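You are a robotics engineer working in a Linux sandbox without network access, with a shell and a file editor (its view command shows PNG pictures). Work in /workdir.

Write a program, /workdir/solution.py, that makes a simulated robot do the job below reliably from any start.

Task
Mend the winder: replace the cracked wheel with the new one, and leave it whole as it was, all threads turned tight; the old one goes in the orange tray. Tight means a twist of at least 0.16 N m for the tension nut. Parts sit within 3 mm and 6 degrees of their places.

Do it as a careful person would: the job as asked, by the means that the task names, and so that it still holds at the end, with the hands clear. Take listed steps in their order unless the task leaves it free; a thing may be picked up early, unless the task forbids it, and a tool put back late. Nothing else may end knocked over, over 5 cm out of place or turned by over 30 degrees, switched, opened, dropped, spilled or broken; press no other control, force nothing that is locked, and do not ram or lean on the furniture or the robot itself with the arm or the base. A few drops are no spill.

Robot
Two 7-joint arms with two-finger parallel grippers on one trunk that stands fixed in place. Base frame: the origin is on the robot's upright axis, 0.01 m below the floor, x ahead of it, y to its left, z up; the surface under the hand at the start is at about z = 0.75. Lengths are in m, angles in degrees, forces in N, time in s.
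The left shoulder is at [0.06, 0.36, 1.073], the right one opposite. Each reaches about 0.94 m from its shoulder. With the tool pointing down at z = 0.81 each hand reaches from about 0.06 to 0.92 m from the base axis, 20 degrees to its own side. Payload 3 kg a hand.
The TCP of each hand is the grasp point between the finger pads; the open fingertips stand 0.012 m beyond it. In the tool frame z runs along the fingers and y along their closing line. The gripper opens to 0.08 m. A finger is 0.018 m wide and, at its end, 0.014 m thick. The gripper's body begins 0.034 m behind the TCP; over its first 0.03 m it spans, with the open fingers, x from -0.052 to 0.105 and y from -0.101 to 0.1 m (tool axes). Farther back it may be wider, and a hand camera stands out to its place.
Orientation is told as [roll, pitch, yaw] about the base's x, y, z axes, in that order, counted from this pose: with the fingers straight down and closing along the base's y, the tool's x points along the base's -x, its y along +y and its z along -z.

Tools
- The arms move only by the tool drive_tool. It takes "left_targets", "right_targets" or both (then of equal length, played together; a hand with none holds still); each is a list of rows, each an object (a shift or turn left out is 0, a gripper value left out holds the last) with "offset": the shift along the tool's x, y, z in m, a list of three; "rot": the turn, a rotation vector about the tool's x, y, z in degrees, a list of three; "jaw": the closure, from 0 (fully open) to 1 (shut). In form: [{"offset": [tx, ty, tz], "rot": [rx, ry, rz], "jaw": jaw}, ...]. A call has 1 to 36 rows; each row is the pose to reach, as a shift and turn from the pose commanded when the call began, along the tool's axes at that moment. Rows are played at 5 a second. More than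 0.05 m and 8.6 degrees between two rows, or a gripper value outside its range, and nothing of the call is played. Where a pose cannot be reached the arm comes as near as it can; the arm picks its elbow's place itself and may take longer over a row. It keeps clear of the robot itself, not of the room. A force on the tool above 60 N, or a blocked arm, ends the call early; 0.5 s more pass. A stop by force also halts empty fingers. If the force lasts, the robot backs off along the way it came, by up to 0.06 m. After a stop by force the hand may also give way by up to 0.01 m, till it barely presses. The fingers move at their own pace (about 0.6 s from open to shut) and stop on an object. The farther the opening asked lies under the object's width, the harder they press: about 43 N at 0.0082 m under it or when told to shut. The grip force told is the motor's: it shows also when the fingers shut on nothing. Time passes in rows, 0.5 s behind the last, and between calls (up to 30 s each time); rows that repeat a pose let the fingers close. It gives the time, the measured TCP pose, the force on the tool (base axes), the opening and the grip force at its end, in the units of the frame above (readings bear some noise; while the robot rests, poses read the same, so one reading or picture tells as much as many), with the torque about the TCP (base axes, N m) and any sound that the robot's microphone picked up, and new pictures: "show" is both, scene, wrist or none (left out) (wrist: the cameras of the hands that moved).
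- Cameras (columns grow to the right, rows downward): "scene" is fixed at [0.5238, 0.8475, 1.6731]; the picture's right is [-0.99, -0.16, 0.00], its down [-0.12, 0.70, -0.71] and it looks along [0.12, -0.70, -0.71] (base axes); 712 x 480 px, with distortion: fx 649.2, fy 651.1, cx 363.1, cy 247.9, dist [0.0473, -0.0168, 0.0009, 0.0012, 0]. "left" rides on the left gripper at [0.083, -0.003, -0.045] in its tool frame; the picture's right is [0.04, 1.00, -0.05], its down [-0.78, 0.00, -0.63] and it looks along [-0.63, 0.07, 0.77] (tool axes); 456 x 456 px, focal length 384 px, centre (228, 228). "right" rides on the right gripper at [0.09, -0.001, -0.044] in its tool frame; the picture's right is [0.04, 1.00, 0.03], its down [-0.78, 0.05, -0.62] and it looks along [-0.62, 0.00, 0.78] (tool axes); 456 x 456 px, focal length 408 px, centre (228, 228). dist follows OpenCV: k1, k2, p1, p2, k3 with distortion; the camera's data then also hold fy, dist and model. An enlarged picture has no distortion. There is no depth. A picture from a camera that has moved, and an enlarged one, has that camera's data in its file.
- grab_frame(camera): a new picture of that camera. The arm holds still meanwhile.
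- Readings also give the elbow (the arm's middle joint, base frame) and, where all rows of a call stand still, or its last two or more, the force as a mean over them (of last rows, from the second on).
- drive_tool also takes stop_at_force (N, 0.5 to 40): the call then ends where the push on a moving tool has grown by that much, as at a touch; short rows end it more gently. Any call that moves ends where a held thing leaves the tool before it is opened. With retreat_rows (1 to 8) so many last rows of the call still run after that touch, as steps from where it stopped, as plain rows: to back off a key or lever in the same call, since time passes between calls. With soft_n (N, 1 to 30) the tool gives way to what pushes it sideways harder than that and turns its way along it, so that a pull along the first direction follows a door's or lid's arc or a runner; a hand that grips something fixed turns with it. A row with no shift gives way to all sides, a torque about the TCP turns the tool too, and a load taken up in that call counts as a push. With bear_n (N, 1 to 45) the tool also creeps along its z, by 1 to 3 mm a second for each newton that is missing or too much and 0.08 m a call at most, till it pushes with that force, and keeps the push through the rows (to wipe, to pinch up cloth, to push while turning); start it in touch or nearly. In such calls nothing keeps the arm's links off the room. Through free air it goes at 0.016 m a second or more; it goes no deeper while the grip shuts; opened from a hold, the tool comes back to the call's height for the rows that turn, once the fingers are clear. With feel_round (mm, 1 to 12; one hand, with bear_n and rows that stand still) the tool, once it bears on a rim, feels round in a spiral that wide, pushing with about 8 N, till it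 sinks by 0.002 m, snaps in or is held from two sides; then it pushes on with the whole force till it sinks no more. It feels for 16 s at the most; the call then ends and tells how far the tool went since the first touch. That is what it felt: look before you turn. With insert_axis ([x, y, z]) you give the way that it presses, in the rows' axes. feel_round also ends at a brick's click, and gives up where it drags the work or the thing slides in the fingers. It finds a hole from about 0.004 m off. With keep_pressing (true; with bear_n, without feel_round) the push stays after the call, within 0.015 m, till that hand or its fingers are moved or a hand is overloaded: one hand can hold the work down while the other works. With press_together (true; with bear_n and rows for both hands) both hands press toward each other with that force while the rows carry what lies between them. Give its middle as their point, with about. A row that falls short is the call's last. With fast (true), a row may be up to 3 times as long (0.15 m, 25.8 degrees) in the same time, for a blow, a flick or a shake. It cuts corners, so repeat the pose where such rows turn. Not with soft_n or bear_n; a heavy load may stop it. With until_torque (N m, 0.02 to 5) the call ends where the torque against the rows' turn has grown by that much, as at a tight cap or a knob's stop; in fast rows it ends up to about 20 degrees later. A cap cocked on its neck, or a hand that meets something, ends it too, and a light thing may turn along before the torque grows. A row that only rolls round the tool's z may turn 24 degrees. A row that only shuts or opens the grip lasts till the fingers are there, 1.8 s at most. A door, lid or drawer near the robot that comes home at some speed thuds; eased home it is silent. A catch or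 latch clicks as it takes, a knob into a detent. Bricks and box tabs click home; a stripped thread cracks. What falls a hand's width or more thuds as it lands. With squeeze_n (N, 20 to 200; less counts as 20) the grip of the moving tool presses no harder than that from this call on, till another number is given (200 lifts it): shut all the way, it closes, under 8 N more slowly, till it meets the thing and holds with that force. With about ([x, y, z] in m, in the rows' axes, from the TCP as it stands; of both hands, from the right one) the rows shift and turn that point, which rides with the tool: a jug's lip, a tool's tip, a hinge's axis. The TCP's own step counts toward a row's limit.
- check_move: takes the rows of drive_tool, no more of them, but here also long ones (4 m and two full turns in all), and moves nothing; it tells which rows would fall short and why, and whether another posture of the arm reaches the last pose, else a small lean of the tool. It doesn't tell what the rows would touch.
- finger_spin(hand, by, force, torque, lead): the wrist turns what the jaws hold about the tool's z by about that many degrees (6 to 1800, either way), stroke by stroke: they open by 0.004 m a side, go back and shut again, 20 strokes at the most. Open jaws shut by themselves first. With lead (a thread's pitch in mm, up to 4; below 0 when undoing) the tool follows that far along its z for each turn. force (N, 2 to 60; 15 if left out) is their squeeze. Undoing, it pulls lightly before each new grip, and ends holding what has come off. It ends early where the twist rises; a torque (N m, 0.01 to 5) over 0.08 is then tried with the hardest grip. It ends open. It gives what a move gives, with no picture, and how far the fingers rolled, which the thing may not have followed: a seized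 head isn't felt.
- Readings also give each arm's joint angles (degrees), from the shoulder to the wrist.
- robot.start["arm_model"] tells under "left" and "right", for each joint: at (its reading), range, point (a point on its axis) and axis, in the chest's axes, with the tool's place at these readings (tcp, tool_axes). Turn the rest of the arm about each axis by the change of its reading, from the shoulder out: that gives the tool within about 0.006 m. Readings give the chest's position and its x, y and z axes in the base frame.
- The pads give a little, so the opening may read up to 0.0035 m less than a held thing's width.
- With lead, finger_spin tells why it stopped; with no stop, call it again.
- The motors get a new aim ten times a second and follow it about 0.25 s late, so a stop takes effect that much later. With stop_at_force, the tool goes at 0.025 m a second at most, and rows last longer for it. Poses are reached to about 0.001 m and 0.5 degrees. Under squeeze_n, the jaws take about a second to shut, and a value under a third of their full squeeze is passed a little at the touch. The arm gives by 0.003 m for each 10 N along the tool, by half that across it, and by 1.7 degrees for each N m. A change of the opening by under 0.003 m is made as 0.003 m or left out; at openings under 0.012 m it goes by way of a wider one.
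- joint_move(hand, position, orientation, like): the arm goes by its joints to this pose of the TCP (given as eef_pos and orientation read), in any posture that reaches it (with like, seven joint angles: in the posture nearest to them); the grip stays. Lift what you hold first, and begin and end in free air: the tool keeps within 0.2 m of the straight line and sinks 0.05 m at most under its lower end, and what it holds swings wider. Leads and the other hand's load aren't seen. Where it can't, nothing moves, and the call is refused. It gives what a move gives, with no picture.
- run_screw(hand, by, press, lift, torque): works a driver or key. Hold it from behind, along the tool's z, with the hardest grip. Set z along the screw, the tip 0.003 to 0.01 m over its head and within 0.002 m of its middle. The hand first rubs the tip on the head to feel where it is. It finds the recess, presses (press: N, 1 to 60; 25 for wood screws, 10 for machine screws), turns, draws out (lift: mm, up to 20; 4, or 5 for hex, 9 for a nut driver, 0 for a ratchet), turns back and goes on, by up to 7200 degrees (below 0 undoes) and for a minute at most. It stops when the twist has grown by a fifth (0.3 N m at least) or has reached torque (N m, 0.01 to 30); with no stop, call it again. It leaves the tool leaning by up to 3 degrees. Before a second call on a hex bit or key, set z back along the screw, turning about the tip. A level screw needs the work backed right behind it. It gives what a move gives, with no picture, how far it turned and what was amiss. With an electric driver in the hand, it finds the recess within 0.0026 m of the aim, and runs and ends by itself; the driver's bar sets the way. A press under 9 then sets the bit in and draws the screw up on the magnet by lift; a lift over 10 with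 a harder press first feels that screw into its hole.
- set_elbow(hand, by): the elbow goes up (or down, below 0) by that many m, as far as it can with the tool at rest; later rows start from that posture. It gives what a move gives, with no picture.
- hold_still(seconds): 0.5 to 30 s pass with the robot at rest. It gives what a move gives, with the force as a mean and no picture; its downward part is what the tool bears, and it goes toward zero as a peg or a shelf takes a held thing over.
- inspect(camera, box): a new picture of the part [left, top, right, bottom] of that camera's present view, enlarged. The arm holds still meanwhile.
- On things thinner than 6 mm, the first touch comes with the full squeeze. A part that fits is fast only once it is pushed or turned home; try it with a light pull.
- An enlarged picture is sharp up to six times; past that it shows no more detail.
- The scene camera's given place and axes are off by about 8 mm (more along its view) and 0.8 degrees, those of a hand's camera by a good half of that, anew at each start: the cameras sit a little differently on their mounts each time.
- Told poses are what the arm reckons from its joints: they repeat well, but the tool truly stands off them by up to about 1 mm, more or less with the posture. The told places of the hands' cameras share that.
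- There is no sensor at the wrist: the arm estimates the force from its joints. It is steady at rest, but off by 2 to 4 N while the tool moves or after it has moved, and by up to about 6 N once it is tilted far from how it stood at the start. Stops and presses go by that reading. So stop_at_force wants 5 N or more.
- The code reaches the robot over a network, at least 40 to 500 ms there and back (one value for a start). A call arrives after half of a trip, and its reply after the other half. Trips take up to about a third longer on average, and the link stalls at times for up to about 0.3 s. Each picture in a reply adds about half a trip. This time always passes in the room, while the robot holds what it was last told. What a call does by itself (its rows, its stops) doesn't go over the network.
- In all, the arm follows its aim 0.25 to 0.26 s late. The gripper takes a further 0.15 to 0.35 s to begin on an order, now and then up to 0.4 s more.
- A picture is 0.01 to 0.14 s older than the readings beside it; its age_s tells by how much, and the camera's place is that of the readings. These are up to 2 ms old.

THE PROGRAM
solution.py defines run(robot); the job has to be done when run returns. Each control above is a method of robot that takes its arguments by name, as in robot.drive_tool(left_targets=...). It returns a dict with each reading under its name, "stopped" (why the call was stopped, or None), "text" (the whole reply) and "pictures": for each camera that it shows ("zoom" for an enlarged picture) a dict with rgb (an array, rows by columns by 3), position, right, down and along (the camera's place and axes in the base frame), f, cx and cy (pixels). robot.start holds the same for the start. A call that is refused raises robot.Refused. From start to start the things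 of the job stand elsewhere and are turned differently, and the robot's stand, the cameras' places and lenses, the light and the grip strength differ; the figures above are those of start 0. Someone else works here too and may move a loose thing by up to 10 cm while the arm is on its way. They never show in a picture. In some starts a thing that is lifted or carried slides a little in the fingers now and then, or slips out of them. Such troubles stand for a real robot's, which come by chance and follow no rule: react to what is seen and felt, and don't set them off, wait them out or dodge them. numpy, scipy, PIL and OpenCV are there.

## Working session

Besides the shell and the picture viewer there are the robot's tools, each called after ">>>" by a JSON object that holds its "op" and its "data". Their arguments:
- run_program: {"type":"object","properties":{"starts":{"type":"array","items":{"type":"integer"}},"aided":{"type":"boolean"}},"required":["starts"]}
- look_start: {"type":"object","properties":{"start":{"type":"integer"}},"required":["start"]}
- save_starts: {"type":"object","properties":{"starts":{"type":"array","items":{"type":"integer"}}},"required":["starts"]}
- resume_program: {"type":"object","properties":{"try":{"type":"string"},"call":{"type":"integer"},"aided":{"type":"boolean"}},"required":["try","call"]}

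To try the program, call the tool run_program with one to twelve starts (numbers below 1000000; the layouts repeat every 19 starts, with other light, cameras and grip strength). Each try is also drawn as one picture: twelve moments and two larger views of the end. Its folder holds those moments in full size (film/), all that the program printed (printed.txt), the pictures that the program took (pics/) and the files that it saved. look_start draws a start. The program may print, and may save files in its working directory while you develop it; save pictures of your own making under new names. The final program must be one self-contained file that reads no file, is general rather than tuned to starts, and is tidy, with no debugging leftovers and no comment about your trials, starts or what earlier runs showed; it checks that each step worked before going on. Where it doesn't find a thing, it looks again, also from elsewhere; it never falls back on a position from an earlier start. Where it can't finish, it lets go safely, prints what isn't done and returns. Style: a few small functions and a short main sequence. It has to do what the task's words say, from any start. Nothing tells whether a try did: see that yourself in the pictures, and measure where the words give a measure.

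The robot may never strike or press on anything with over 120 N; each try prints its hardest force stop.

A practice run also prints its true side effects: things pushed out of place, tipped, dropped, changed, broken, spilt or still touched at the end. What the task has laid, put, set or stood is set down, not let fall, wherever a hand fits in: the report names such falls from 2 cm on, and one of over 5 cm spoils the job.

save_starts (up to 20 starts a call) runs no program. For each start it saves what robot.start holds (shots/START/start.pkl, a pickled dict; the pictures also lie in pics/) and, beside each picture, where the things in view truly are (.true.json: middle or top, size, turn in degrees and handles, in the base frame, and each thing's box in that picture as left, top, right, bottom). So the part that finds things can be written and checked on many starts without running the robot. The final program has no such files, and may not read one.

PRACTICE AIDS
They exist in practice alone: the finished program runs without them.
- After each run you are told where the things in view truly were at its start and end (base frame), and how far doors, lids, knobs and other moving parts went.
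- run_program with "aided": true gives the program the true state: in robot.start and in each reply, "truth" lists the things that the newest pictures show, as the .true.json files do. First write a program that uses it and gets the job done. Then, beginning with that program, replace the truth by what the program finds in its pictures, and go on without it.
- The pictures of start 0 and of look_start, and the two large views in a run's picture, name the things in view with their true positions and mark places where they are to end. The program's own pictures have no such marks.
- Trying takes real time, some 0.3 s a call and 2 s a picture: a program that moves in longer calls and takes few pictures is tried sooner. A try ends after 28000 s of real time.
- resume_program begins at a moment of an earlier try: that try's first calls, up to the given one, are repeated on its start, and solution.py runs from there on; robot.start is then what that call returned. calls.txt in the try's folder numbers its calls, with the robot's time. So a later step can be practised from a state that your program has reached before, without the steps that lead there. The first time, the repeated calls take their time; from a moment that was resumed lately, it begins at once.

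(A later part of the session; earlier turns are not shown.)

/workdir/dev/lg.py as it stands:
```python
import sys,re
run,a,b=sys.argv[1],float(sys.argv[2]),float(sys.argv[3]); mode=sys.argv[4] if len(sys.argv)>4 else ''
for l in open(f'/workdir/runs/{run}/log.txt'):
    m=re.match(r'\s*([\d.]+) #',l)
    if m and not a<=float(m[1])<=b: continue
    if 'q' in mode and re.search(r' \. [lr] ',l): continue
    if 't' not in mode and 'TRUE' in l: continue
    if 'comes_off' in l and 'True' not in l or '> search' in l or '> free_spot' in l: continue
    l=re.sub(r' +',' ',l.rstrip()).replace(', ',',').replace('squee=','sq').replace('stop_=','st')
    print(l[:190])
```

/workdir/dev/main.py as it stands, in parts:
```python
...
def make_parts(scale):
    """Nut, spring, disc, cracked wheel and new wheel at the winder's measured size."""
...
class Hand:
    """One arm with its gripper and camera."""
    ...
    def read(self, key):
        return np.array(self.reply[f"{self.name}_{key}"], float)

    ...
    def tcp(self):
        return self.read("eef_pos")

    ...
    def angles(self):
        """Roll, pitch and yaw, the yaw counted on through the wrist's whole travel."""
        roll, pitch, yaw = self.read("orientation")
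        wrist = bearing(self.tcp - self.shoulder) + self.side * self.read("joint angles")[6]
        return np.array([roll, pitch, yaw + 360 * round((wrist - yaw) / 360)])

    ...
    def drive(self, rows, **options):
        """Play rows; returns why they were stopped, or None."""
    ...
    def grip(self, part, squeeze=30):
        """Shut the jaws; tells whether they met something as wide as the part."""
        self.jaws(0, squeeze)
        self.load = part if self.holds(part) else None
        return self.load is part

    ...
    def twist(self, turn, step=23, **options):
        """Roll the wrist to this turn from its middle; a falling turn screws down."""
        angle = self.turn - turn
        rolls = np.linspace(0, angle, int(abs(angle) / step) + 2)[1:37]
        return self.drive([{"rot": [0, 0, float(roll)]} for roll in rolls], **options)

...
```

```bash
cd /workdir && grep -n "> screw_on\|< tighten" runs/015_start5/log.txt | head -8; python dev/lg.py 015_start5 0 900 t | awk '/> screw_on/{f=1} f' | head -75 | cut -c1-160
```

```text
386:418.9 #215   > screw_on  left nut[ 0.5663 -0.0129  0.7333]
479:597.8 #274    < tighten 0.08
493:611.8 #283    < tighten 0.03
507:625.8 #292    < tighten 0.02
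520:639.3 #301    < tighten 0.02
534:653.0 #310    < tighten 0.04
553:667.1 #319    < tighten 0.01
568:681.3 #328    < tighten 0.04
418.9 #215 > screw_on left nut[ 0.5663 -0.0129 0.7333]
418.9 #215 > lower_on_spindle left nut[ 0.5663 -0.0129 0.7333] 0.1003 0.0015
423.9 #216 . l 22 0.3921 0.0059 h0.2049 [0.2,0.1,5.5] F [-1.3,1.3,0.0] Mz 0.08 w 0.0274 25.2
423.9 #216 TRUE tension nut [0.393,0.007,0.932] -161.0 0 [0.924,0.939]
423.9 #217 < search ([0.4216 0.0098 0.7795] 5.437 [0.0922 0.1947])
425.5 #218 . l 3 0.4213 0.0097 h0.1446 [-0.1,-0.3,5.5] F [-1.4,1.0,1.2] Mz -0.04 w 0.0274 24.9
425.5 #218 TRUE tension nut [0.422,0.011,0.871] -161.0 0 [0.864,0.879]
428.7 #219 . l 13 st6 0.4212 0.0093 h0.1135 [-0.1,0.2,5.5] F [-2.9,0.1,1.8] Mz 0.03 w 0.0274 25.3 TOUCH
428.7 #219 TRUE bobbin winder [0.422,0.01,0.784] -80.0 0 [0.733,0.836]
428.7 #219 TRUE new wheel [0.422,0.011,0.792] -150.0 0 [0.785,0.799]
428.7 #219 TRUE pressure disc [0.422,0.011,0.803] -74.0 0 [0.799,0.807]
428.7 #219 TRUE tension spring [0.422,0.011,0.816] -66.0 0 [0.807,0.825]
428.7 #219 TRUE tension nut [0.422,0.01,0.84] -159.0 0 [0.833,0.848]
428.7 #219 < lower_on_spindle True
430.3 #220 . l 2 0.4215 0.0088 h0.1133 [0.1,0.0,45.7] F [-1.2,-1.3,1.7] Mz -0.23 w 0.0278 21.5
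430.3 #220 TRUE bobbin winder [0.422,0.011,0.784] -79.0 0 [0.733,0.836]
430.3 #220 TRUE tension nut [0.422,0.011,0.84] -156.0 0 [0.833,0.848]
437.7 #221 . l 34 bear_=10 until=0.3 0.4230 0.0093 h0.1125 [0.1,0.1,136.6] F [3.5,2.4,8.6] Mz -0.03 w 0.0277 24.6
437.7 #221 TRUE tension nut [0.422,0.011,0.84] -64.0 0 [0.832,0.847]
439.4 #222 . l 1 sq30 0.4230 0.0094 h0.1125 [0.1,0.1,136.6] F [-0.9,0.9,0.6] Mz -0.12 w 0.0387 0.1
442.4 #223 . l 12 0.4221 0.0100 h0.1089 [0.3,0.1,45.7] F [0.0,1.2,1.1] Mz -0.17 w 0.0387 0.1
443.5 #224 . l 2 0.4208 0.0098 h0.1135 [-0.4,0.1,45.2] F [0.9,1.0,0.5] Mz -0.01 w 0.0387 0.0
445.6 #225 . l 1 sq30 0.4213 0.0096 h0.1136 [-0.5,0.0,45.2] F [0.7,1.2,1.0] Mz -0.06 w 0.0275 25.5
445.6 #225 TRUE bobbin winder [0.421,0.011,0.784] -79.0 0 [0.733,0.836]
445.6 #225 TRUE pressure disc [0.421,0.012,0.803] -73.0 0 [0.799,0.807]
445.6 #225 TRUE tension nut [0.421,0.011,0.84] -62.0 0 [0.832,0.847]
453.5 #226 . l 34 bear_=10 until=0.3 0.4222 0.0100 h0.1128 [-0.2,0.2,136.2] F [1.2,2.6,7.9] Mz 0.02 w 0.0275 25.2
453.5 #226 TRUE tension nut [0.421,0.011,0.839] 30.0 0 [0.831,0.847]
454.5 #227 . l 2 0.4222 0.0099 h0.1129 [-0.2,0.0,136.0] F [1.9,0.1,0.9] Mz -0.03 w 0.0275 25.3
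455.8 #228 . l 1 sq30 0.4211 0.0096 h0.1140 [0.3,-0.3,136.0] F [0.0,0.5,1.1] Mz -0.17 w 0.0386 0.0
458.8 #229 . l 12 0.4213 0.0096 h0.1142 [0.1,0.3,46.2] F [-0.5,1.5,1.0] Mz -0.12 w 0.0386 0.0
459.9 #230 . l 2 0.4210 0.0096 h0.1124 [-0.2,-0.1,45.7] F [-1.2,1.4,1.3] Mz -0.11 w 0.0386 0.0
462.2 #231 . l 1 sq30 0.4211 0.0095 h0.1124 [-0.2,-0.1,45.7] F [-1.1,1.4,1.3] Mz -0.12 w 0.0274 25.6
473.3 #232 . l 34 bear_=10 until=0.3 0.4223 0.0096 h0.1114 [-0.2,0.1,136.1] F [-1.1,3.8,11.4] Mz 0.02 w 0.0275 25.3
473.3 #232 TRUE tension nut [0.421,0.011,0.838] 120.0 0 [0.83,0.846]
475.0 #233 . l 1 sq30 0.4223 0.0096 h0.1114 [-0.1,0.1,136.1] F [-1.5,0.6,0.4] Mz 0.01 w 0.0384 0.0
478.1 #234 . l 12 0.4214 0.0096 h0.1082 [-0.2,-0.1,46.4] F [-1.2,0.9,1.8] Mz -0.18 w 0.0384 0.0
479.1 #235 . l 2 0.4214 0.0094 h0.1111 [0.1,0.2,45.9] F [-1.5,1.2,0.5] Mz -0.05 w 0.0384 0.0
481.1 #236 . l 1 sq30 0.4213 0.0095 h0.1111 [0.2,0.2,45.9] F [-1.3,1.3,0.4] Mz -0.04 w 0.0275 25.2
489.0 #237 . l 34 bear_=10 until=0.3 0.4223 0.0097 h0.1105 [0.0,0.1,135.9] F [-0.2,4.0,12.0] Mz -0.08 w 0.0274 25.6
489.0 #237 TRUE tension nut [0.421,0.011,0.837] -149.0 0 [0.83,0.845]
490.4 #238 . l 1 sq30 0.4222 0.0097 h0.1104 [0.0,0.1,135.9] F [-0.7,1.3,0.5] Mz -0.07 w 0.0384 0.1
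493.5 #239 . l 12 0.4218 0.0102 h0.1069 [0.4,0.0,46.3] F [-0.7,0.1,0.6] Mz -0.14 w 0.0384 0.0
494.6 #240 . l 2 0.4217 0.0090 h0.1109 [-0.3,0.0,45.9] F [-0.6,0.7,-1.2] Mz -0.08 w 0.0384 0.0
496.5 #241 . l 1 sq30 0.4213 0.0094 h0.1108 [-0.2,0.0,45.9] F [-0.5,0.4,-0.7] Mz -0.12 w 0.0274 25.1
496.5 #241 TRUE pressure disc [0.422,0.011,0.803] -73.0 0 [0.799,0.807]
508.8 #242 . l 34 bear_=10 until=0.3 0.4223 0.0094 h0.1104 [0.0,0.2,136.0] F [0.9,3.3,11.0] Mz -0.07 w 0.0274 25.3
508.8 #242 TRUE tension nut [0.421,0.011,0.837] -59.0 0 [0.829,0.844]
510.4 #243 . l 1 sq30 0.4223 0.0094 h0.1104 [0.0,0.1,136.0] F [0.5,0.4,0.0] Mz -0.07 w 0.0384 0.0
513.5 #244 . l 12 0.4212 0.0095 h0.1069 [-0.4,0.2,46.1] F [-0.7,0.5,0.2] Mz -0.09 w 0.0384 0.0
514.5 #245 . l 2 0.4211 0.0094 h0.1099 [0.0,-0.1,45.9] F [-1.0,0.6,0.2] Mz -0.18 w 0.0384 0.1
516.6 #246 . l 1 sq30 0.4211 0.0094 h0.1099 [0.0,-0.1,45.9] F [-0.8,0.6,0.1] Mz -0.15 w 0.0274 24.8
528.8 #247 . l 34 bear_=10 until=0.3 0.4224 0.0093 h0.1090 [-0.2,0.2,136.0] F [-0.8,3.7,10.0] Mz 0.05 w 0.0274 25.6
528.8 #247 TRUE tension nut [0.421,0.011,0.836] 31.0 0 [0.828,0.843]
530.5 #248 . l 1 sq30 0.4225 0.0093 h0.1090 [-0.1,0.2,136.0] F [0.2,0.8,-0.3] Mz 0.04 w 0.0384 0.1
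533.7 #249 . l 12 0.4219 0.0092 h0.1054 [0.4,-0.1,45.9] F [-1.2,0.2,0.6] Mz -0.06 w 0.0384 0.1
534.8 #250 . l 2 0.4210 0.0100 h0.1097 [-0.3,0.0,45.8] F [-0.5,0.0,0.1] Mz -0.02 w 0.0384 0.0
536.7 #251 . l 1 sq30 0.4212 0.0098 h0.1098 [-0.3,0.0,45.8] F [-0.7,0.4,0.1] Mz 0.03 w 0.0275 25.0
536.7 #251 TRUE pressure disc [0.421,0.012,0.803] -73.0 0 [0.799,0.807]
536.7 #251 TRUE tension spring [0.421,0.011,0.816] -65.0 0 [0.807,0.825]
544.1 #252 . l 34 bear_=10 until=0.3 0.4221 0.0098 h0.1092 [0.1,0.3,135.9] F [-0.4,2.9,8.7] Mz -0.05 w 0.0275 25.0
544.1 #252 TRUE tension nut [0.421,0.011,0.835] 121.0 0 [0.827,0.843]
545.6 #253 . l 1 sq30 0.4220 0.0098 h0.1092 [0.1,0.2,135.9] F [-1.5,1.0,0.8] Mz -0.05 w 0.0386 0.1
548.7 #254 . l 12 0.4216 0.0099 h0.1058 [-0.4,0.0,46.2] F [-1.1,0.6,-0.3] Mz -0.1 w 0.0386 0.0
549.7 #255 . l 2 0.4216 0.0102 h0.1085 [0.1,0.0,45.8] F [-1.2,0.7,0.3] Mz -0.15 w 0.0386 0.0
551.7 #256 . l 1 sq30 0.4215 0.0102 h0.1085 [0.1,0.0,45.8] F [-1.2,0.8,0.4] Mz -0.15 w 0.0274 25.2
563.2 #257 . l 34 bear_=10 until=0.3 0.4219 0.0103 h0.1077 [0.0,0.1,136.2] F [-1.8,3.2,8.8] Mz 0.01 w 0.0274 25.9
563.2 #257 TRUE tension nut [0.421,0.011,0.834] -149.0 0 [0.827,0.842]
564.8 #258 . l 1 sq30 0.4219 0.0103 h0.1077 [0.0,0.1,136.2] F [-0.3,0.9,-0.1] Mz 0.0 w 0.0384 0.0
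567.9 #259 . l 12 0.4213 0.0099 h0.1048 [0.3,0.1,46.3] F [-0.5,1.0,1.2] Mz 0.06 w 0.0384 0.1
569.0 #260 . l 2 0.4218 0.0101 h0.1080 [-0.1,-0.3,46.0] F [-0.8,0.9,-0.7] Mz -0.08 w 0.0384 0.0
571.1 #261 . l 1 sq30 0.4216 0.0103 h0.1079 [-0.1,-0.3,46.0] F [-1.1,0.8,-0.5] Mz -0.08 w 0.0274 25.6
579.7 #262 . l 34 bear_=10 until=0.3 0.4214 0.0102 h0.1073 [0.2,0.2,136.4] F [-2.1,2.0,9.1] Mz 0.16 w 0.0274 25.5
579.7 #262 TRUE tension nut [0.421,0.011,0.833] -58.0 0 [0.826,0.841]
581.2 #263 . l 1 sq30 0.4213 0.0102 h0.1073 [0.2,0.2,136.4] F [-0.8,0.0,0.9] Mz -0.09 w 0.0384 0.0Exception ignored on flushing sys.stdout:
BrokenPipeError: [Errno 32] Broken pipe
```

```bash
cd /workdir && python dev/lg.py 015_start5 585 615 t | cut -c1-160; echo; grep -n "< tighten" runs/015_start4/log.txt | head -3;  grep -c "< tighten" runs/015_start4/log.txt;  python dev/lg.py 015_start4 0 2000 t 2>/dev/null| grep -B7 -A22 -m1 "> tighten" | cut -c1-160;  python dev/lg.py 015_start17 0 2000 t 2>/dev/null| grep -B6 -A6 -m1 "> tighten" | cut -c1-160
```

```text
585.4 #265 . l 2 0.4218 0.0097 h0.1072 [-0.2,-0.1,45.4] F [-1.2,0.5,0.4] Mz -0.12 w 0.0384 0.0
587.4 #266 . l 1 sq30 0.4216 0.0099 h0.1071 [-0.1,0.0,45.4] F [-1.4,0.7,0.5] Mz -0.08 w 0.0274 25.1
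587.4 #266 TRUE tension spring [0.422,0.011,0.816] -65.0 0 [0.807,0.825]
588.3 #267 . l 34 bear_=10 until=0.3 0.4214 0.0097 h0.1070 [-0.1,0.0,44.9] F [-1.2,1.1,0.7] Mz -0.11 w 0.0277 26.0 TORQUE
588.3 #267 TRUE tension nut [0.421,0.011,0.833] -56.0 0 [0.826,0.841]
589.5 #268 . l 1 sq30 0.4214 0.0097 h0.1070 [-0.1,0.0,45.0] F [-1.0,1.2,0.8] Mz -0.07 w 0.0387 0.0
590.4 #269 . l 1 0.4214 0.0097 h0.1070 [-0.1,0.0,46.0] F [-1.1,1.7,0.6] Mz -0.07 w 0.0387 0.0
591.5 #270 . l 2 0.4214 0.0097 h0.1070 [-0.1,0.0,46.0] F [-1.1,1.7,0.5] Mz -0.06 w 0.0387 0.1
593.4 #271 . l 1 sq30 0.4214 0.0097 h0.1070 [-0.2,0.0,46.1] F [-1.1,1.7,0.5] Mz -0.03 w 0.0275 25.1
593.4 #271 > tighten left nut
594.8 #272 . l 1 sq200 0.4214 0.0097 h0.1070 [-0.2,0.0,46.2] F [-1.2,1.8,0.5] Mz -0.02 w 0.0274 41.5
596.4 #273 . l 36 bear_=15 until=0.33999999999999997 0.4214 0.0097 h0.1069 [-0.2,0.0,43.6] F [-1.3,0.6,-0.1] Mz 0.05 w 0.0274 40.6 TORQUE
596.4 #273 TRUE tension nut [0.421,0.011,0.833] -58.0 0 [0.826,0.841]
597.8 #274 . l 1 sq30 0.4214 0.0097 h0.1069 [-0.3,0.1,43.7] F [-1.3,0.9,0.0] Mz -0.03 w 0.0382 0.1
597.8 #274 < tighten 0.08
599.9 #275 . l 1 sq30 0.4214 0.0097 h0.1069 [-0.3,0.1,43.8] F [-1.5,0.7,0.0] Mz 0.26 w 0.0275 25.0
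600.8 #276 . l 34 bear_=10 until=0.3 0.4214 0.0099 h0.1067 [-0.2,0.2,42.7] F [-0.4,-0.5,0.3] Mz 0.04 w 0.028 27.2 TORQUE
600.8 #276 TRUE tension nut [0.421,0.011,0.833] -53.0 0 [0.826,0.841]
601.7 #277 . l 1 sq30 0.4214 0.0099 h0.1067 [-0.2,0.2,42.7] F [-0.4,0.1,0.2] Mz 0.03 w 0.039 0.1
602.6 #278 . l 1 0.4211 0.0097 h0.1067 [-0.2,0.2,46.0] F [-0.6,0.5,0.1] Mz 0.08 w 0.039 0.0
603.7 #279 . l 2 0.4221 0.0097 h0.1077 [-0.2,0.2,45.9] F [-1.4,0.9,0.0] Mz 0.04 w 0.039 0.1
605.7 #280 . l 1 sq30 0.4218 0.0102 h0.1076 [0.0,-0.1,45.9] F [-1.3,1.1,0.3] Mz 0.01 w 0.0278 25.1
605.7 #280 TRUE pressure disc [0.421,0.011,0.803] -73.0 0 [0.799,0.807]
605.7 #280 > tighten left nut
607.1 #281 . l 1 sq200 0.4218 0.0102 h0.1076 [0.0,-0.1,45.9] F [-1.4,0.9,0.3] Mz 0.02 w 0.0275 40.7
610.5 #282 . l 36 bear_=15 until=0.33999999999999997 0.4219 0.0102 h0.1075 [-0.1,-0.1,40.3] F [-2.4,0.6,1.3] Mz -0.06 w 0.0275 41.5 TORQUE
610.5 #282 TRUE tension nut [0.421,0.011,0.833] -58.0 0 [0.826,0.841]
611.8 #283 . l 1 sq30 0.4219 0.0102 h0.1075 [-0.1,-0.1,40.3] F [-1.3,0.7,0.5] Mz -0.03 w 0.0386 0.1
611.8 #283 < tighten 0.03
613.8 #284 . l 1 sq30 0.4219 0.0102 h0.1075 [-0.1,-0.1,40.4] F [-1.4,0.7,0.5] Mz -0.03 w 0.0278 25.4
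614.8 #285 . l 34 bear_=10 until=0.3 0.4216 0.0101 h0.1068 [-0.1,-0.1,39.3] F [-1.3,1.2,0.3] Mz -0.15 w 0.0282 23.5 TORQUE
614.8 #285 TRUE tension nut [0.421,0.011,0.833] -53.0 0 [0.826,0.841]

525:517.3 #270    < tighten 0.04
544:527.6 #279    < tighten 0.02
560:544.0 #288    < tighten 0
31
503.5 #263 TRUE tension nut [0.616,0.015,0.834] 37.0 0 [0.827,0.842]
504.5 #264 . r 1 sq30 0.6164 0.0162 h0.1062 [0.0,-0.3,51.3] F [0.1,-1.4,-0.1] Mz -0.07 w 0.0377 0.1
506.7 #265 . r 8 0.6162 0.0164 h0.1063 [0.0,0.5,-145.4] F [0.5,-0.3,1.1] Mz 0.08 w 0.0377 0.0
507.7 #266 . r 2 0.6151 0.0156 h0.1059 [0.1,-0.1,-145.8] F [1.0,-0.4,0.0] Mz -0.04 w 0.0377 0.0
509.1 #267 . r 1 sq30 0.6152 0.0156 h0.1059 [0.1,-0.1,-145.8] F [1.0,-0.5,-0.1] Mz -0.05 w 0.0275 27.9
509.1 #267 TRUE bobbin winder [0.616,0.016,0.786] 64.0 0 [0.736,0.837]
509.1 #267 TRUE tension nut [0.616,0.016,0.834] 37.0 0 [0.827,0.842]
509.1 #267 > tighten right nut
510.3 #268 . r 1 sq200 0.6152 0.0156 h0.1059 [0.2,-0.1,-145.8] F [0.9,-0.5,-0.1] Mz -0.05 w 0.0272 38.7
516.3 #269 . r 36 bear_=15 until=0.33999999999999997 0.6176 0.0165 h0.1059 [0.4,0.2,-159.6] F [0.1,-0.7,1.0] Mz 0.09 w 0.0267 36.6 TORQUE
516.3 #269 TRUE tension nut [0.616,0.016,0.834] 34.0 0 [0.827,0.842]
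517.3 #270 . r 1 sq30 0.6175 0.0164 h0.1058 [0.4,0.2,-159.6] F [0.4,-0.7,0.1] Mz 0.05 w 0.0377 0.1
517.3 #270 < tighten 0.04
518.9 #271 . r 1 sq30 0.6175 0.0164 h0.1058 [0.3,0.2,-159.7] F [0.5,-0.9,0.2] Mz 0.03 w 0.0268 28.3
519.9 #272 . r 33 bear_=10 until=0.3 0.6178 0.0178 h0.1051 [0.1,0.4,-166.9] F [-0.2,-0.4,0.5] Mz 0.12 w 0.0269 28.0 TORQUE
519.9 #272 TRUE bobbin winder [0.616,0.017,0.786] 57.0 0 [0.736,0.837]
519.9 #272 TRUE new wheel [0.615,0.018,0.793] 4.0 0 [0.787,0.8]
519.9 #272 TRUE pressure disc [0.616,0.018,0.804] 58.0 0 [0.8,0.808]
519.9 #272 TRUE tension spring [0.615,0.017,0.817] 54.0 0 [0.808,0.826]
519.9 #272 TRUE tension nut [0.616,0.017,0.834] 28.0 0 [0.827,0.842]
521.1 #273 . r 1 sq30 0.6189 0.0174 h0.1051 [0.1,0.4,-167.4] F [0.5,-0.2,0.9] Mz 0.1 w 0.0378 0.1
521.9 #274 . r 1 0.6190 0.0174 h0.1052 [0.2,0.5,-145.4] F [0.1,-0.7,0.3] Mz -0.05 w 0.0378 0.0
522.9 #275 . r 2 0.6144 0.0152 h0.1060 [0.0,-0.3,-145.7] F [-0.8,-0.6,0.9] Mz -0.12 w 0.0378 0.0
524.3 #276 . r 1 sq30 0.6143 0.0155 h0.1061 [0.0,-0.3,-145.7] F [-0.7,-0.3,0.8] Mz -0.11 w 0.0272 27.1
524.3 #276 TRUE new wheel [0.616,0.017,0.793] 4.0 0 [0.787,0.8]
524.3 #276 TRUE pressure disc [0.616,0.017,0.804] 58.0 0 [0.8,0.808]
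524.3 #276 TRUE tension spring [0.616,0.017,0.817] 54.0 0 [0.808,0.826]
524.3 #276 > tighten right nut
525.5 #277 . r 1 sq200 0.6144 0.0155 h0.1061 [0.1,-0.3,-145.8] F [-0.6,-0.1,0.8] Mz -0.15 w 0.0269 39.1
526.6 #278 . r 36 bear_=15 until=0.33999999999999997 0.6144 0.0156 h0.1061 [0.1,-0.3,-146.1] F [-0.4,0.1,1.0] Mz -0.01 w 0.0271 39.4 TORQUE
1435.6 #621 TRUE tension nut [0.766,-0.037,0.842] -37.0 0 [0.835,0.85]
1436.9 #622 . r 1 sq30 0.7661 -0.0369 h0.1050 [0.0,0.0,127.7] F [0.4,0.7,-2.0] Mz 0.11 w 0.0375 0.0
1438.3 #623 . r 4 0.7659 -0.0366 h0.1044 [0.0,-0.1,-155.2] F [2.6,0.7,0.2] Mz 0.1 w 0.0375 0.0
1439.4 #624 . r 2 0.7661 -0.0371 h0.1058 [0.0,-0.1,-155.6] F [1.8,0.5,-0.2] Mz -0.03 w 0.0375 0.0
1440.9 #625 . r 1 sq30 0.7659 -0.0368 h0.1056 [0.1,-0.3,-155.6] F [-2.0,-0.5,0.9] Mz -0.02 w 0.027 30.2
1440.9 #625 TRUE pressure disc [0.766,-0.037,0.812] -54.0 0 [0.808,0.816]
1440.9 #625 > tighten right nut
1441.8 #626 . r 1 sq200 0.7660 -0.0368 h0.1056 [0.1,-0.3,-155.6] F [-1.4,-0.2,0.6] Mz -0.02 w 0.027 30.2
1451.3 #627 . r 36 bear_=15 until=0.33999999999999997 0.7664 -0.0370 h0.1054 [0.0,0.2,169.7] F [-7.4,-2.8,15.1] Mz 0.01 w 0.027 30.9
1451.3 #627 TRUE pressure disc [0.766,-0.036,0.812] -54.0 0 [0.808,0.816]
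1451.3 #627 TRUE tension nut [0.766,-0.037,0.842] -72.0 0 [0.834,0.849]
1453.4 #628 . r 1 sq30 0.7664 -0.0370 h0.1053 [0.0,0.1,169.7] F [0.4,0.0,0.2] Mz -0.04 w 0.0381 0.1
1453.4 #628 < tighten 0.05
```

```bash
cd /workdir && python dev/lg.py 015_start17 360 1450 q 2>/dev/null | grep -v "search\|free_spot\|set_down" | cut -c1-110 | head -70
```

```text
368.4 #211 < triangulate ([0.6596 0.0816 0.7641] [-0.0034 0.0012] ((([0.6612 0.0798 0.7574] 0.01963 0.9282 yel
368.4 #211 < pick_up None
368.4 #211 > pick_up wheel[0.6589 0.081 0.7444] left
385.4 #220 < pick_up left
385.4 #220 > lay_in_tray left wheel[0.6596 0.0815 0.7444]
398.3 #228 < lay_in_tray True
398.3 #228 < bring None
398.3 #228 > bring wheel[ 0.782 -0.177 0.7444] fit
398.3 #228 > pick_up wheel[ 0.782 -0.177 0.7444] right
417.6 #238 < pick_up right
417.6 #238 > fit right wheel[ 0.7797 -0.1758 0.7444]
417.6 #238 > lower_on_spindle right wheel[ 0.7797 -0.1758 0.7444] 0.05089 0.005
434.4 #245 < lower_on_spindle True
437.0 #247 < fit True
437.0 #247 < bring None
437.0 #247 > bring disc[ 0.828 -0.262 0.7444] fit
437.0 #247 > pick_up disc[ 0.828 -0.262 0.7444] right
450.7 #256 < pick_up right
450.7 #256 > fit right disc[ 0.8269 -0.2608 0.7444]
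450.7 #256 > lower_on_spindle right disc[ 0.8269 -0.2608 0.7444] 0.06387 0.005
460.1 #260 < lower_on_spindle True
462.7 #262 < fit True
462.7 #262 < bring None
462.7 #262 > bring spring[ 0.756 -0.262 0.7444] fit
462.7 #262 > pick_up spring[ 0.756 -0.262 0.7444] right
466.4 #265 < pick_up None
466.4 #265 > pick_up spring[ 0.7601 -0.2607 0.7444] right
479.3 #274 < pick_up right
479.3 #274 > fit right spring[ 0.7601 -0.2605 0.7444]
479.3 #274 > lower_on_spindle right spring[ 0.7601 -0.2605 0.7444] 0.07185 0.005
528.1 #285 < lower_on_spindle False
528.1 #285 < fit False
528.1 #285 > park right spring[ 0.7601 -0.2605 0.7444] right
539.2 #290 < park True
539.2 #290 > pick_up spring[ 0.756 -0.262 0.7444] right
551.9 #299 < pick_up right
551.9 #299 > fit right spring[ 0.7553 -0.2616 0.7444]
551.9 #299 > lower_on_spindle right spring[ 0.7553 -0.2616 0.7444] 0.07185 0.005
600.7 #310 < lower_on_spindle False
600.7 #310 < fit False
600.7 #310 > park right spring[ 0.7553 -0.2616 0.7444] right
611.9 #315 < park True
611.9 #315 > pick_up spring[ 0.756 -0.262 0.7444] right
625.0 #324 < pick_up right
625.0 #324 > fit right spring[ 0.7549 -0.2644 0.7444]
625.0 #324 > lower_on_spindle right spring[ 0.7549 -0.2644 0.7444] 0.07185 0.005
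673.7 #335 < lower_on_spindle False
673.7 #335 < fit False
673.7 #335 > park right spring[ 0.7549 -0.2644 0.7444] right
684.8 #340 < park True
684.8 #340 > pick_up spring[ 0.756 -0.262 0.7444] right
697.5 #349 < pick_up right
697.5 #349 > fit right spring[ 0.756 -0.2622 0.7444]
697.5 #349 > lower_on_spindle right spring[ 0.756 -0.2622 0.7444] 0.07185 0.005
746.3 #360 < lower_on_spindle False
746.3 #360 < fit False
746.3 #360 > park right spring[ 0.756 -0.2622 0.7444] right
757.7 #365 < park True
757.7 #365 > pick_up spring[ 0.756 -0.262 0.7444] right
770.4 #374 < pick_up right
770.4 #374 > fit right spring[ 0.7554 -0.2616 0.7444]
770.4 #374 > lower_on_spindle right spring[ 0.7554 -0.2616 0.7444] 0.07185 0.005
819.0 #385 < lower_on_spindle False
819.0 #385 < fit False
819.0 #385 > park right spring[ 0.7554 -0.2616 0.7444] right
830.3 #390 < park True
830.3 #390 > pick_up spring[ 0.756 -0.262 0.7444] right
843.2 #399 < pick_up right
843.2 #399 > fit right spring[ 0.7553 -0.2614 0.7444]
843.2 #399 > lower_on_spindle right spring[ 0.7553 -0.2614 0.7444] 0.07185 0.005
```

```bash
cd /workdir && grep "TRUE bobbin" runs/015_start4/log.txt | awk '{print $1,$2,$9}' | tr '\n' ';' | cut -c1-700; echo; python dev/lg.py 015_start4 480 504 t | cut -c1-150
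```

```text
2.4 #1 -55.0;87.2 #60 -55.0;88.2 #61 -55.0;95.0 #65 -55.0;98.1 #66 -54.0;106.1 #71 -54.0;119.8 #78 -53.0;130.3 #84 -53.0;152.0 #96 -53.0;159.9 #101 -53.0;240.9 #140 -53.0;383.0 #223 -52.0;384.0 #224 -52.0;387.2 #226 63.0;394.6 #227 63.0;401.6 #231 64.0;411.1 #234 64.0;447.2 #247 64.0;473.3 #253 64.0;509.1 #267 64.0;519.9 #272 57.0;546.7 #290 51.0;577.0 #308 51.0;581.4 #312 51.0;605.7 #330 51.0;615.9 #339 50.0;621.9 #344 42.0;626.0 #348 42.0;646.5 #362 34.0;651.0 #366 34.0;657.7 #368 34.0;661.1 #371 24.0;665.5 #375 24.0;667.9 #377 24.0;671.5 #380 22.0;675.8 #384 22.0;684.0 #389 17.0;685.8 #390 17.0;703.4 #401 17.0;726.0 #415 17.0;732.7 #419 17.0;735.7 #420 18.0;736.7 #421 18.0;744.5 #425 18.0

480.2 #257 . r 1 sq30 0.6153 0.0155 h0.1076 [0.2,0.2,-146.4] F [1.0,-0.6,0.2] Mz -0.11 w 0.0267 27.4
490.0 #258 . r 34 bear_=10 until=0.3 0.6162 0.0152 h0.1063 [0.3,-0.2,-56.0] F [-0.7,-3.3,9.2] Mz -0.03 w 0.0267 26.9
490.0 #258 TRUE tension nut [0.616,0.015,0.835] -161.0 0 [0.827,0.842]
491.6 #259 . r 1 sq30 0.6162 0.0151 h0.1062 [0.2,-0.2,-56.0] F [1.3,0.0,0.4] Mz 0.0 w 0.0377 0.1
494.6 #260 . r 12 0.6149 0.0158 h0.1010 [0.2,0.3,-145.3] F [0.1,-0.8,1.6] Mz 0.01 w 0.0377 0.1
495.6 #261 . r 2 0.6151 0.0149 h0.1068 [-0.2,0.0,-145.6] F [0.4,-0.6,-0.2] Mz -0.08 w 0.0377 0.0
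497.2 #262 . r 1 sq30 0.6151 0.0149 h0.1067 [-0.2,0.0,-145.6] F [0.4,-0.6,-0.2] Mz -0.07 w 0.0267 27.5
503.5 #263 . r 34 bear_=10 until=0.3 0.6165 0.0163 h0.1063 [0.0,-0.3,51.3] F [0.4,-1.7,0.9] Mz -0.09 w 0.0267 27.9 TORQUE
503.5 #263 TRUE tension nut [0.616,0.015,0.834] 37.0 0 [0.827,0.842]
```

```bash
cd /workdir && python dev/lg.py 015_start4 376 395 t | cut -c1-150; echo; python dev/lg.py 015_start17 472 528 t | cut -c1-200; echo;  python dev/lg.py 015_start17 1200 1450 q | grep -v "search\|free_spot\|set_down" | cut -c1-110
```

```text
383.0 #223 . r 3 bear_=5 feel_=5 0.6183 0.0145 h0.1103 [0.1,-0.2,33.0] F [1.5,4.1,4.2] Mz -0.05 w 0.0268 27.5 the right tool went since the first touc
383.0 #223 TRUE bobbin winder [0.62,0.015,0.786] -52.0 0 [0.736,0.837]
383.0 #223 TRUE new wheel [0.619,0.016,0.793] -105.0 0 [0.787,0.8]
383.0 #223 TRUE pressure disc [0.62,0.016,0.804] -52.0 0 [0.8,0.808]
383.0 #223 TRUE tension spring [0.62,0.016,0.817] -55.0 0 [0.808,0.826]
383.0 #223 TRUE tension nut [0.62,0.015,0.84] 168.0 0 [0.832,0.847]
384.0 #224 . r 2 0.6182 0.0142 h0.1103 [0.1,-0.2,33.0] F [1.5,4.0,2.8] Mz -0.05 w 0.0268 27.1
384.0 #224 TRUE bobbin winder [0.619,0.015,0.786] -52.0 0 [0.736,0.837]
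384.0 #224 TRUE new wheel [0.619,0.015,0.793] -105.0 0 [0.787,0.8]
384.0 #224 TRUE pressure disc [0.62,0.015,0.804] -52.0 0 [0.8,0.808]
384.0 #224 TRUE tension nut [0.619,0.015,0.84] 168.0 0 [0.832,0.847]
385.0 #225 . r 2 st6 0.6182 0.0142 h0.1103 [0.0,0.1,32.9] F [0.0,3.6,5.9] Mz 0.0 w 0.0268 27.1
385.0 #225 < lower_on_spindle True
387.2 #226 . r 8 0.6176 0.0124 h0.1076 [0.0,-0.4,-146.8] F [0.5,-0.4,4.4] Mz -0.3 w 0.0269 27.1
387.2 #226 TRUE bobbin winder [0.617,0.012,0.786] 63.0 0 [0.736,0.837]
387.2 #226 TRUE new wheel [0.616,0.011,0.793] 10.0 0 [0.787,0.8]
387.2 #226 TRUE pressure disc [0.616,0.012,0.804] 64.0 0 [0.8,0.808]
387.2 #226 TRUE tension spring [0.616,0.012,0.817] 60.0 0 [0.808,0.826]
387.2 #226 TRUE tension nut [0.617,0.012,0.84] -75.0 0 [0.832,0.847]
394.6 #227 . r 34 bear_=10 until=0.3 0.6173 0.0132 h0.1061 [-0.2,0.2,-55.6] F [-1.4,2.1,9.4] Mz 0.07 w 0.0267 26.6
394.6 #227 TRUE bobbin winder [0.618,0.012,0.786] 63.0 0 [0.736,0.837]
394.6 #227 TRUE new wheel [0.617,0.012,0.793] 10.0 0 [0.787,0.8]
394.6 #227 TRUE pressure disc [0.617,0.012,0.804] 64.0 0 [0.8,0.808]
394.6 #227 TRUE tension spring [0.617,0.013,0.817] 60.0 0 [0.808,0.826]
394.6 #227 TRUE tension nut [0.618,0.012,0.839] 19.0 0 [0.831,0.847]

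475.7 #272 . r 14 st6 0.7600 -0.2612 h0.0151 [-0.1,-0.1,8.0] F [-0.1,0.5,0.7] Mz 0.09 w 0.0285 0.1
477.2 #273 . r 1 sq30 0.7598 -0.2603 h0.0153 [0.3,0.3,8.0] F [0.4,0.4,-0.4] Mz 0.0 w 0.0153 27.4
477.2 #273 TRUE tension spring [0.761,-0.26,0.752] 98.0 90 [0.744,0.76]
479.3 #274 . r 7 0.7595 -0.2603 h0.1445 [-0.2,0.1,8.0] F [1.1,-1.6,-1.5] Mz 0.01 w 0.0153 27.7
479.3 #274 TRUE tension spring [0.761,-0.26,0.881] 98.0 90 [0.873,0.889]
479.3 #274 < pick_up right
479.3 #274 > fit right spring[ 0.7601 -0.2605 0.7444]
479.3 #274 > lower_on_spindle right spring[ 0.7601 -0.2605 0.7444] 0.07185 0.005
481.5 #275 . r 7 0.7360 -0.0383 h0.2055 [0.2,0.1,2.8] F [-0.5,-0.9,-0.2] Mz -0.07 w 0.0153 27.5
481.5 #275 TRUE tension spring [0.737,-0.038,0.942] 93.0 90 [0.934,0.95]
481.5 #276 < search ([ 0.7662 -0.037 0.7893] 2.495 [0.0898 0.1895])
483.1 #277 . r 3 0.7661 -0.0371 h0.1449 [0.1,0.0,2.3] F [-0.1,-0.8,-0.5] Mz 0.0 w 0.0153 27.8
483.1 #277 TRUE tension spring [0.767,-0.037,0.882] 92.0 90 [0.874,0.89]
486.4 #278 . r 22 st6 0.7665 -0.0371 h0.1152 [0.1,0.0,2.3] F [0.4,0.0,1.3] Mz 0.06 w 0.0156 27.8 TOUCH
486.4 #278 TRUE tension spring [0.767,-0.037,0.852] 92.0 90 [0.844,0.86]
503.7 #279 . r 3 bear_=5 feel_=5 0.7636 -0.0240 h0.1119 [-0.3,-0.2,2.4] F [-1.8,-1.3,5.7] Mz -0.02 w 0.0156 27.9 the right tool went since the first touch: [-0.0032,0.0129,-0.003]
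503.7 #279 TRUE tension spring [0.764,-0.024,0.849] 92.0 90 [0.841,0.857]
504.8 #280 . r 2 0.7636 -0.0240 h0.1120 [-0.2,-0.1,2.4] F [-1.3,-0.9,3.8] Mz 0.0 w 0.0156 28.1
504.8 #280 TRUE tension spring [0.765,-0.024,0.849] 92.0 90 [0.841,0.857]
506.1 #281 . r 11 st6 0.7641 -0.0236 h0.1121 [-0.1,-0.1,2.4] F [0.4,-1.5,1.2] Mz 0.06 w 0.0156 27.8 TOUCH
506.1 #281 TRUE tension spring [0.765,-0.023,0.849] 92.0 90 [0.841,0.857]
523.4 #282 . r 3 bear_=5 feel_=5 0.7609 -0.0288 h0.1122 [0.1,0.1,2.8] F [1.8,1.1,4.1] Mz -0.06 w 0.0156 27.8 the right tool went since the first touch: [-0.0026,-0.0048,0.0001]
523.4 #282 TRUE new wheel [0.766,-0.038,0.801] 157.0 0 [0.795,0.808]
523.4 #282 TRUE pressure disc [0.767,-0.037,0.821] -56.0 8 [0.814,0.827]
523.4 #282 TRUE tension spring [0.762,-0.028,0.849] 93.0 90 [0.841,0.857]
524.5 #283 . r 2 0.7609 -0.0288 h0.1122 [0.1,0.1,2.8] F [1.7,1.0,4.2] Mz -0.06 w 0.0156 27.5
524.5 #283 TRUE new wheel [0.767,-0.038,0.801] 158.0 0 [0.795,0.808]
524.5 #283 TRUE pressure disc [0.766,-0.038,0.812] -42.0 0 [0.808,0.816]
525.8 #284 . r 11 st6 0.7607 -0.0287 h0.1122 [0.0,-0.1,2.7] F [1.1,1.3,0.8] Mz -0.02 w 0.0156 27.2 TOUCH

1208.4 #529 < pick_up None
1208.4 #529 > pick_up spring[ 0.7438 -0.063 0.7893] right
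1248.4 #546 < pick_up right
1248.4 #546 > fit right spring[ 0.7445 -0.0612 0.7893]
1248.4 #546 > lower_on_spindle right spring[ 0.7445 -0.0612 0.7893] 0.07185 0.005
1256.7 #550 < lower_on_spindle True
1272.3 #558 < fit True
1272.3 #558 < bring None
1272.3 #558 > bring nut[ 0.692 -0.198 0.7444] screw_on
1272.3 #558 > pick_up nut[ 0.692 -0.198 0.7444] right
1277.6 #563 < pick_up None
1277.6 #563 > pick_up nut[ 0.6893 -0.1929 0.7444] right
1293.5 #574 < pick_up right
1293.5 #574 > screw_on right nut[ 0.6898 -0.1928 0.7444]
1293.5 #574 > lower_on_spindle right nut[ 0.6898 -0.1928 0.7444] 0.09749 0.0015
1300.7 #578 < lower_on_spindle True
1440.9 #625 > tighten right nut
```

```bash
cd /workdir && python dev/lg.py 015_start17 160 470 t | grep -B1 "TRUE tension" | grep -v "^--" | awk '$1>205' | cut -c1-150 | head -40; python dev/lg.py 015_start17 1120 1250 qt | grep "spring\|!" | cut -c1-110 | tail -22; python dev/lg.py 015_start17 1425 1437 | cut -c1-150
```

```text
214.2 #121 . r 1 sq30 0.7663 -0.0375 h0.0869 [-0.3,-0.1,2.2] F [-0.5,-0.4,1.2] Mz 0.03 w 0.0159 26.9
214.2 #121 TRUE tension spring [0.767,-0.037,0.825] -83.0 0 [0.816,0.834]
217.5 #122 . r 13 st9 0.7664 -0.0381 h0.1448 [0.2,-0.1,2.2] F [0.8,-0.6,0.2] Mz -0.06 w 0.0153 25.3
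217.5 #122 TRUE tension spring [0.767,-0.038,0.883] -72.0 0 [0.874,0.892]
219.6 #123 . r 7 0.7563 -0.2625 h0.1453 [-0.1,0.3,7.9] F [0.2,0.5,-1.2] Mz 0.0 w 0.0 18.3 heard: thud stopped in row 7 (right hand): the held thing le
219.6 #123 TRUE tension spring [0.693,-0.243,0.752] 125.0 90 [0.744,0.76]
219.6 #123 TRUE tension nut [0.691,-0.191,0.752] 66.0 0 [0.744,0.759]
234.8 #135 . r 1 sq30 0.6933 -0.2444 h0.0156 [0.2,0.0,70.4] F [-0.2,0.7,1.4] Mz 0.01 w 0.0153 28.2
234.8 #135 TRUE tension spring [0.695,-0.239,0.752] 160.0 90 [0.744,0.76]
236.9 #136 . r 7 0.6922 -0.2438 h0.1451 [-0.2,0.3,70.4] F [-0.2,0.7,-1.0] Mz -0.07 w 0.0153 28.5
236.9 #136 TRUE tension spring [0.694,-0.239,0.882] 160.0 91 [0.874,0.89]
239.4 #137 . r 9 0.7569 -0.2621 h0.1444 [0.0,0.0,8.2] F [-0.2,0.8,-0.2] Mz 0.14 w 0.0153 28.1
239.4 #137 TRUE tension spring [0.762,-0.261,0.881] 98.0 90 [0.873,0.889]
241.3 #138 . r 6 0.7551 -0.2618 h0.0505 [0.1,0.1,7.8] F [1.1,0.4,0.5] Mz -0.05 w 0.0153 28.4
241.3 #138 TRUE tension spring [0.76,-0.261,0.787] 97.0 90 [0.779,0.795]
245.0 #139 . r 17 st6 0.7560 -0.2616 h0.0153 [0.1,-0.1,7.8] F [0.4,0.4,-0.1] Mz 0.03 w 0.0153 28.2 TOUCH
245.0 #139 TRUE tension spring [0.761,-0.261,0.752] 97.0 90 [0.744,0.76]
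1130.1 #499 > fit right spring[ 0.7564 -0.2647 0.7444]
1130.1 #499 > lower_on_spindle right spring[ 0.7564 -0.2647 0.7444] 0.07185 0.005
1132.3 #500 TRUE tension spring [0.737,-0.038,0.942] 93.0 90 [0.934,0.95]
1132.3 #501 TRUE tension spring [0.736,-0.038,0.942] 92.0 90 [0.934,0.95]
1134.0 #502 TRUE tension spring [0.767,-0.037,0.881] 92.0 90 [0.873,0.889]
1137.3 #503 TRUE tension spring [0.767,-0.037,0.852] 92.0 90 [0.844,0.86]
1154.6 #504 TRUE tension spring [0.762,-0.049,0.849] 93.0 90 [0.841,0.857]
1155.7 #505 TRUE tension spring [0.762,-0.049,0.849] 93.0 91 [0.841,0.857]
1157.0 #506 TRUE tension spring [0.762,-0.048,0.849] 93.0 90 [0.841,0.857]
1173.3 #507 TRUE tension spring [0.756,-0.052,0.824] 93.0 90 [0.816,0.832]
1174.4 #508 TRUE tension spring [0.756,-0.052,0.825] 93.0 90 [0.817,0.833]
1175.8 #509 TRUE tension spring [0.756,-0.052,0.824] 93.0 90 [0.816,0.832]
1176.9 #510 TRUE tension spring [0.742,-0.063,0.796] 169.0 0 [0.787,0.805]
1183.0 #513 > take_off spring
1196.5 #521 > pick_up spring[ 0.7664 -0.0368 0.7444] right
1208.4 #529 > pick_up spring[ 0.7438 -0.063 0.7893] right
1246.7 #545 TRUE tension spring [0.742,-0.062,0.796] 168.0 0 [0.787,0.805]
1248.4 #546 TRUE tension spring [0.742,-0.062,0.881] 168.0 0 [0.872,0.89]
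1248.4 #546 > fit right spring[ 0.7445 -0.0612 0.7893]
1248.4 #546 > lower_on_spindle right spring[ 0.7445 -0.0612 0.7893] 0.07185 0.005
1249.9 #547 TRUE tension spring [0.733,-0.038,0.941] 147.0 0 [0.932,0.95]
1249.9 #548 TRUE tension spring [0.733,-0.038,0.94] 147.0 0 [0.931,0.949]
1425.1 #617 . r 1 sq30 0.7655 -0.0361 h0.1049 [0.0,0.1,-65.4] F [1.3,1.2,0.2] Mz 0.0 w 0.0375 0.1
1428.2 #618 . r 12 0.7664 -0.0372 h0.0988 [-0.3,0.1,-154.9] F [-0.5,0.9,0.3] Mz 0.0 w 0.0375 0.1
1429.3 #619 . r 2 0.7658 -0.0365 h0.1054 [0.2,0.0,-155.4] F [-0.1,0.2,0.3] Mz -0.09 w 0.0375 0.0
1430.8 #620 . r 1 sq30 0.7660 -0.0368 h0.1054 [0.2,0.0,-155.3] F [-0.6,0.5,-0.3] Mz -0.14 w 0.0264 30.8
1435.6 #621 . r 34 bear_=10 until=0.3 0.7661 -0.0370 h0.1050 [0.0,0.0,127.7] F [-0.5,0.4,-1.9] Mz 0.12 w 0.0264 31.1 TORQUE
1436.9 #622 . r 1 sq30 0.7661 -0.0369 h0.1050 [0.0,0.0,127.7] F [0.4,0.7,-2.0] Mz 0.11 w 0.0375 0.0
```

```bash
cd /workdir && cat > dev/ex.sh <<'E'
cd /workdir; cat dev/main.py dev/exh.py $1 > solution.py; python -c "import solution"
E
cat > dev/exh.py <<'E'

np.set_printoptions(precision=4,suppress=True,linewidth=200)
def tr(h,name):
    for t in h.reply.get('truth') or []:
        if name in t['name'] and 'centre' in t: return t
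def show(h,tag,names=('tension nut','winder')):
    ts=[tr(h,n) for n in names]
    print(tag,'z%.4f'%h.tcp[2],'yaw%.1f'%h.angles[2],'F',h.read('force'),'Mz',h.read('moment')[2],'w',h.read('width'),h.read('finger_force'),*[(t['centre'][2],t['yaw'],t['tilt']) for t in ts if t],(h.reply.get('stopped') or '')[:40])
E
cat > dev/e1.py <<'E'
def run(robot):
    h=Hand(robot,'left'); nut=make_parts(1.025)[0]; show(h,'0')
    h.grip(nut,200); show(h,'grip')
    h.drive([{}]*3,bear_n=20); show(h,'bear')
    h.twist(h.turn+20,step=4); show(h,'back')
    h.twist(h.turn-8,step=4); show(h,'fw')
    for i in range(24):
        h.drive([{'rot':[0,0,1]}]); show(h,'+')
    for i in range(10):
        h.drive([{'rot':[0,0,-1]}]); show(h,'-')
    print(h.reply['text'])
E
sh dev/ex.sh dev/e1.py
```

```text
(no output)
```

>>> {"op": "resume_program", "data": {"try": "015_start5", "call": 266, "aided": true}}

```text
start 5: the program ran to its end; ended at 623 s after 38 calls; force stops 0; side effects: winder nut is still touched; picture: runs/016_start5/film.png
truly, at the start (base frame, m): bobbin winder middle [0.421, 0.009, 0.784], turned -80.0 degrees; new wheel middle [0.646, -0.092, 0.74], turned 167.0 degrees; pressure disc middle [0.421, 0.009, 0.803], turned -80.0 degrees; tension spring middle [0.421, 0.009, 0.816], turned -80.0 degrees; tension nut middle [0.421, 0.009, 0.833], turned -80.0 degrees; cracked wheel middle [0.421, 0.009, 0.792], turned -80.0 degrees; orange tray top [0.574, 0.131, 0.737], turned -112.0 degrees; orange tray middle [0.574, 0.131, 0.745], turned -112.0 degrees; cone holder middle [0.662, -0.369, 0.751], turned -110.0 degrees; binding nut middle [0.419, 0.398, 0.756], turned -67.0 degrees; binding strip middle [0.533, 0.446, 0.753],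 turned -67.0 degrees; leaflet middle [0.842, 0.148, 0.863], turned -70.0 degrees; card rest middle [0.463, 0.464, 0.741], turned -67.0 degrees
truly, at the end (base frame, m): bobbin winder middle [0.421, 0.011, 0.784], turned -79.0 degrees; new wheel middle [0.422, 0.011, 0.792], turned -150.0 degrees; pressure disc middle [0.421, 0.012, 0.803], turned -73.0 degrees; tension spring middle [0.422, 0.011, 0.816], turned -65.0 degrees; tension nut middle [0.421, 0.011, 0.833], turned -52.0 degrees; cracked wheel middle [0.579, 0.13, 0.743], turned -109.0 degrees; orange tray top [0.574, 0.131, 0.737], turned -112.0 degrees; orange tray middle [0.574, 0.131, 0.745], turned -112.0 degrees; leaflet middle [0.842, 0.148, 0.863], turned -70.0 degrees
.0, 0) 
+ z0.8403 yaw42.0 F [-8.1  4.2 18.6] Mz 0.67 w 0.0275 42.3 (0.833, -58.0, 0) (0.784, -79.0, 0) 
+ z0.8402 yaw40.7 F [-8.3  4.4 19. ] Mz 0.67 w 0.0275 42.3 (0.833, -58.0, 0) (0.784, -79.0, 0) 
+ z0.8398 yaw39.5 F [-8.7  4.1 18.6] Mz 0.62 w 0.0275 41.8 (0.833, -58.0, 0) (0.784, -79.0, 0) 
+ z0.8397 yaw38.7 F [-7.9  3.9 18.7] Mz 0.59 w 0.0277 42.2 (0.833, -58.0, 0) (0.784, -79.0, 0) 
+ z0.8396 yaw37.3 F [-7.6  4.8 18.5] Mz 0.64 w 0.0278 41.7 (0.833, -58.0, 0) (0.784, -79.0, 0) 
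+ z0.8395 yaw36.4 F [-7.5  4.6 18.9] Mz 0.61 w 0.0278 42.2 (0.833, -58.0, 0) (0.784, -79.0, 0) 
+ z0.8394 yaw35.5 F [-5.3  4.4 16. ] Mz 0.63 w 0.0278 42.4 (0.833, -58.0, 0) (0.784, -79.0, 0) 
+ z0.8393 yaw34.6 F [-5.4  4.3 16.5] Mz 0.52 w 0.0278 41.5 (0.833, -58.0, 0) (0.784, -79.0, 0) 
- z0.8393 yaw34.6 F [-7.8  5.  17.4] Mz 0.17 w 0.0278 42.2 (0.833, -58.0, 0) (0.784, -79.0, 0) 
- z0.8393 yaw34.9 F [-7.5  5.4 17.3] Mz -0.18 w 0.0278 42.1 (0.833, -58.0, 0) (0.784, -79.0, 0) 
- z0.8393 yaw36.2 F [-4.6  5.4 16.4] Mz -0.21 w 0.0278 42.0 (0.833, -57.0, 0) (0.784, -79.0, 0) 
- z0.8393 yaw36.9 F [-4.9  5.3 17.4] Mz -0.07 w 0.0278 42.2 (0.833, -57.0, 0) (0.784, -79.0, 0) 
- z0.8393 yaw37.9 F [-6.4  5.4 17.7] Mz -0.14 w 0.0278 42.0 (0.833, -56.0, 0) (0.784, -79.0, 0) 
- z0.8393 yaw38.7 F [-5.8  4.3 17.4] Mz -0.22 w 0.0278 42.1 (0.833, -55.0, 0) (0.784, -79.0, 0) 
- z0.8393 yaw40.0 F [-5.7  4.7 18.3] Mz -0.21 w 0.0278 41.7 (0.833, -54.0, 0) (0.784, -79.0, 0) 
- z0.8392 yaw41.0 F [-6.1  5.4 18. ] Mz -0.23 w 0.0278 42.0 (0.833, -54.0, 0) (0.784, -79.0, 0) 
- z0.8392 yaw41.8 F [-5.7  5.2 18.2] Mz -0.2 w 0.0278 41.7 (0.833, -53.0, 0) (0.784, -79.0, 0) 
- z0.8392 yaw43.0 F [-5.4  6.2 17.8] Mz -0.11 w 0.0278 42.1 (0.833, -52.0, 0) (0.784, -79.0, 0) 
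t: 622.7
left_eef_pos: [0.4215, 0.0096, 0.8392]
left_orientation: [-0.5, -0.2, 43.0]
left_force: [-5.4, 6.2, 17.8]
left_moment: [0.01, -0.13, -0.11]
left_width: 0.0278
left_finger_force: 42.1
left_joint angles: [38.3, 16.6, 5.4, 137.1, -3.8, 25.9, 89.9]
left_elbow: [0.1881, 0.249, 1.3522]
right_eef_pos: [0.385, -0.479, 1.1191]
right_orientation: [0.2, 0.0, 0.1]
right_force: [-1.3, -0.5, -0.9]
right_moment: [0.1, -0.03, -0.04]
right_width: 0.08
right_finger_force: 0.1
right_joint angles: [-14.4, -38.5, -4.9, 147.2, -3.0, 71.3, -17.4]
right_elbow: [-0.0699, -0.3339, 1.372]
left joints allow a turn about the tool's z of: [340.0, -70.0]
chest position: [-0.0, -0.0, 1.0731]
chest axes: [[1.0, 0.0, 0.0004], [0.0, 1.0, -0.0001], [-0.0004, 0.0001, 1.0]]
```

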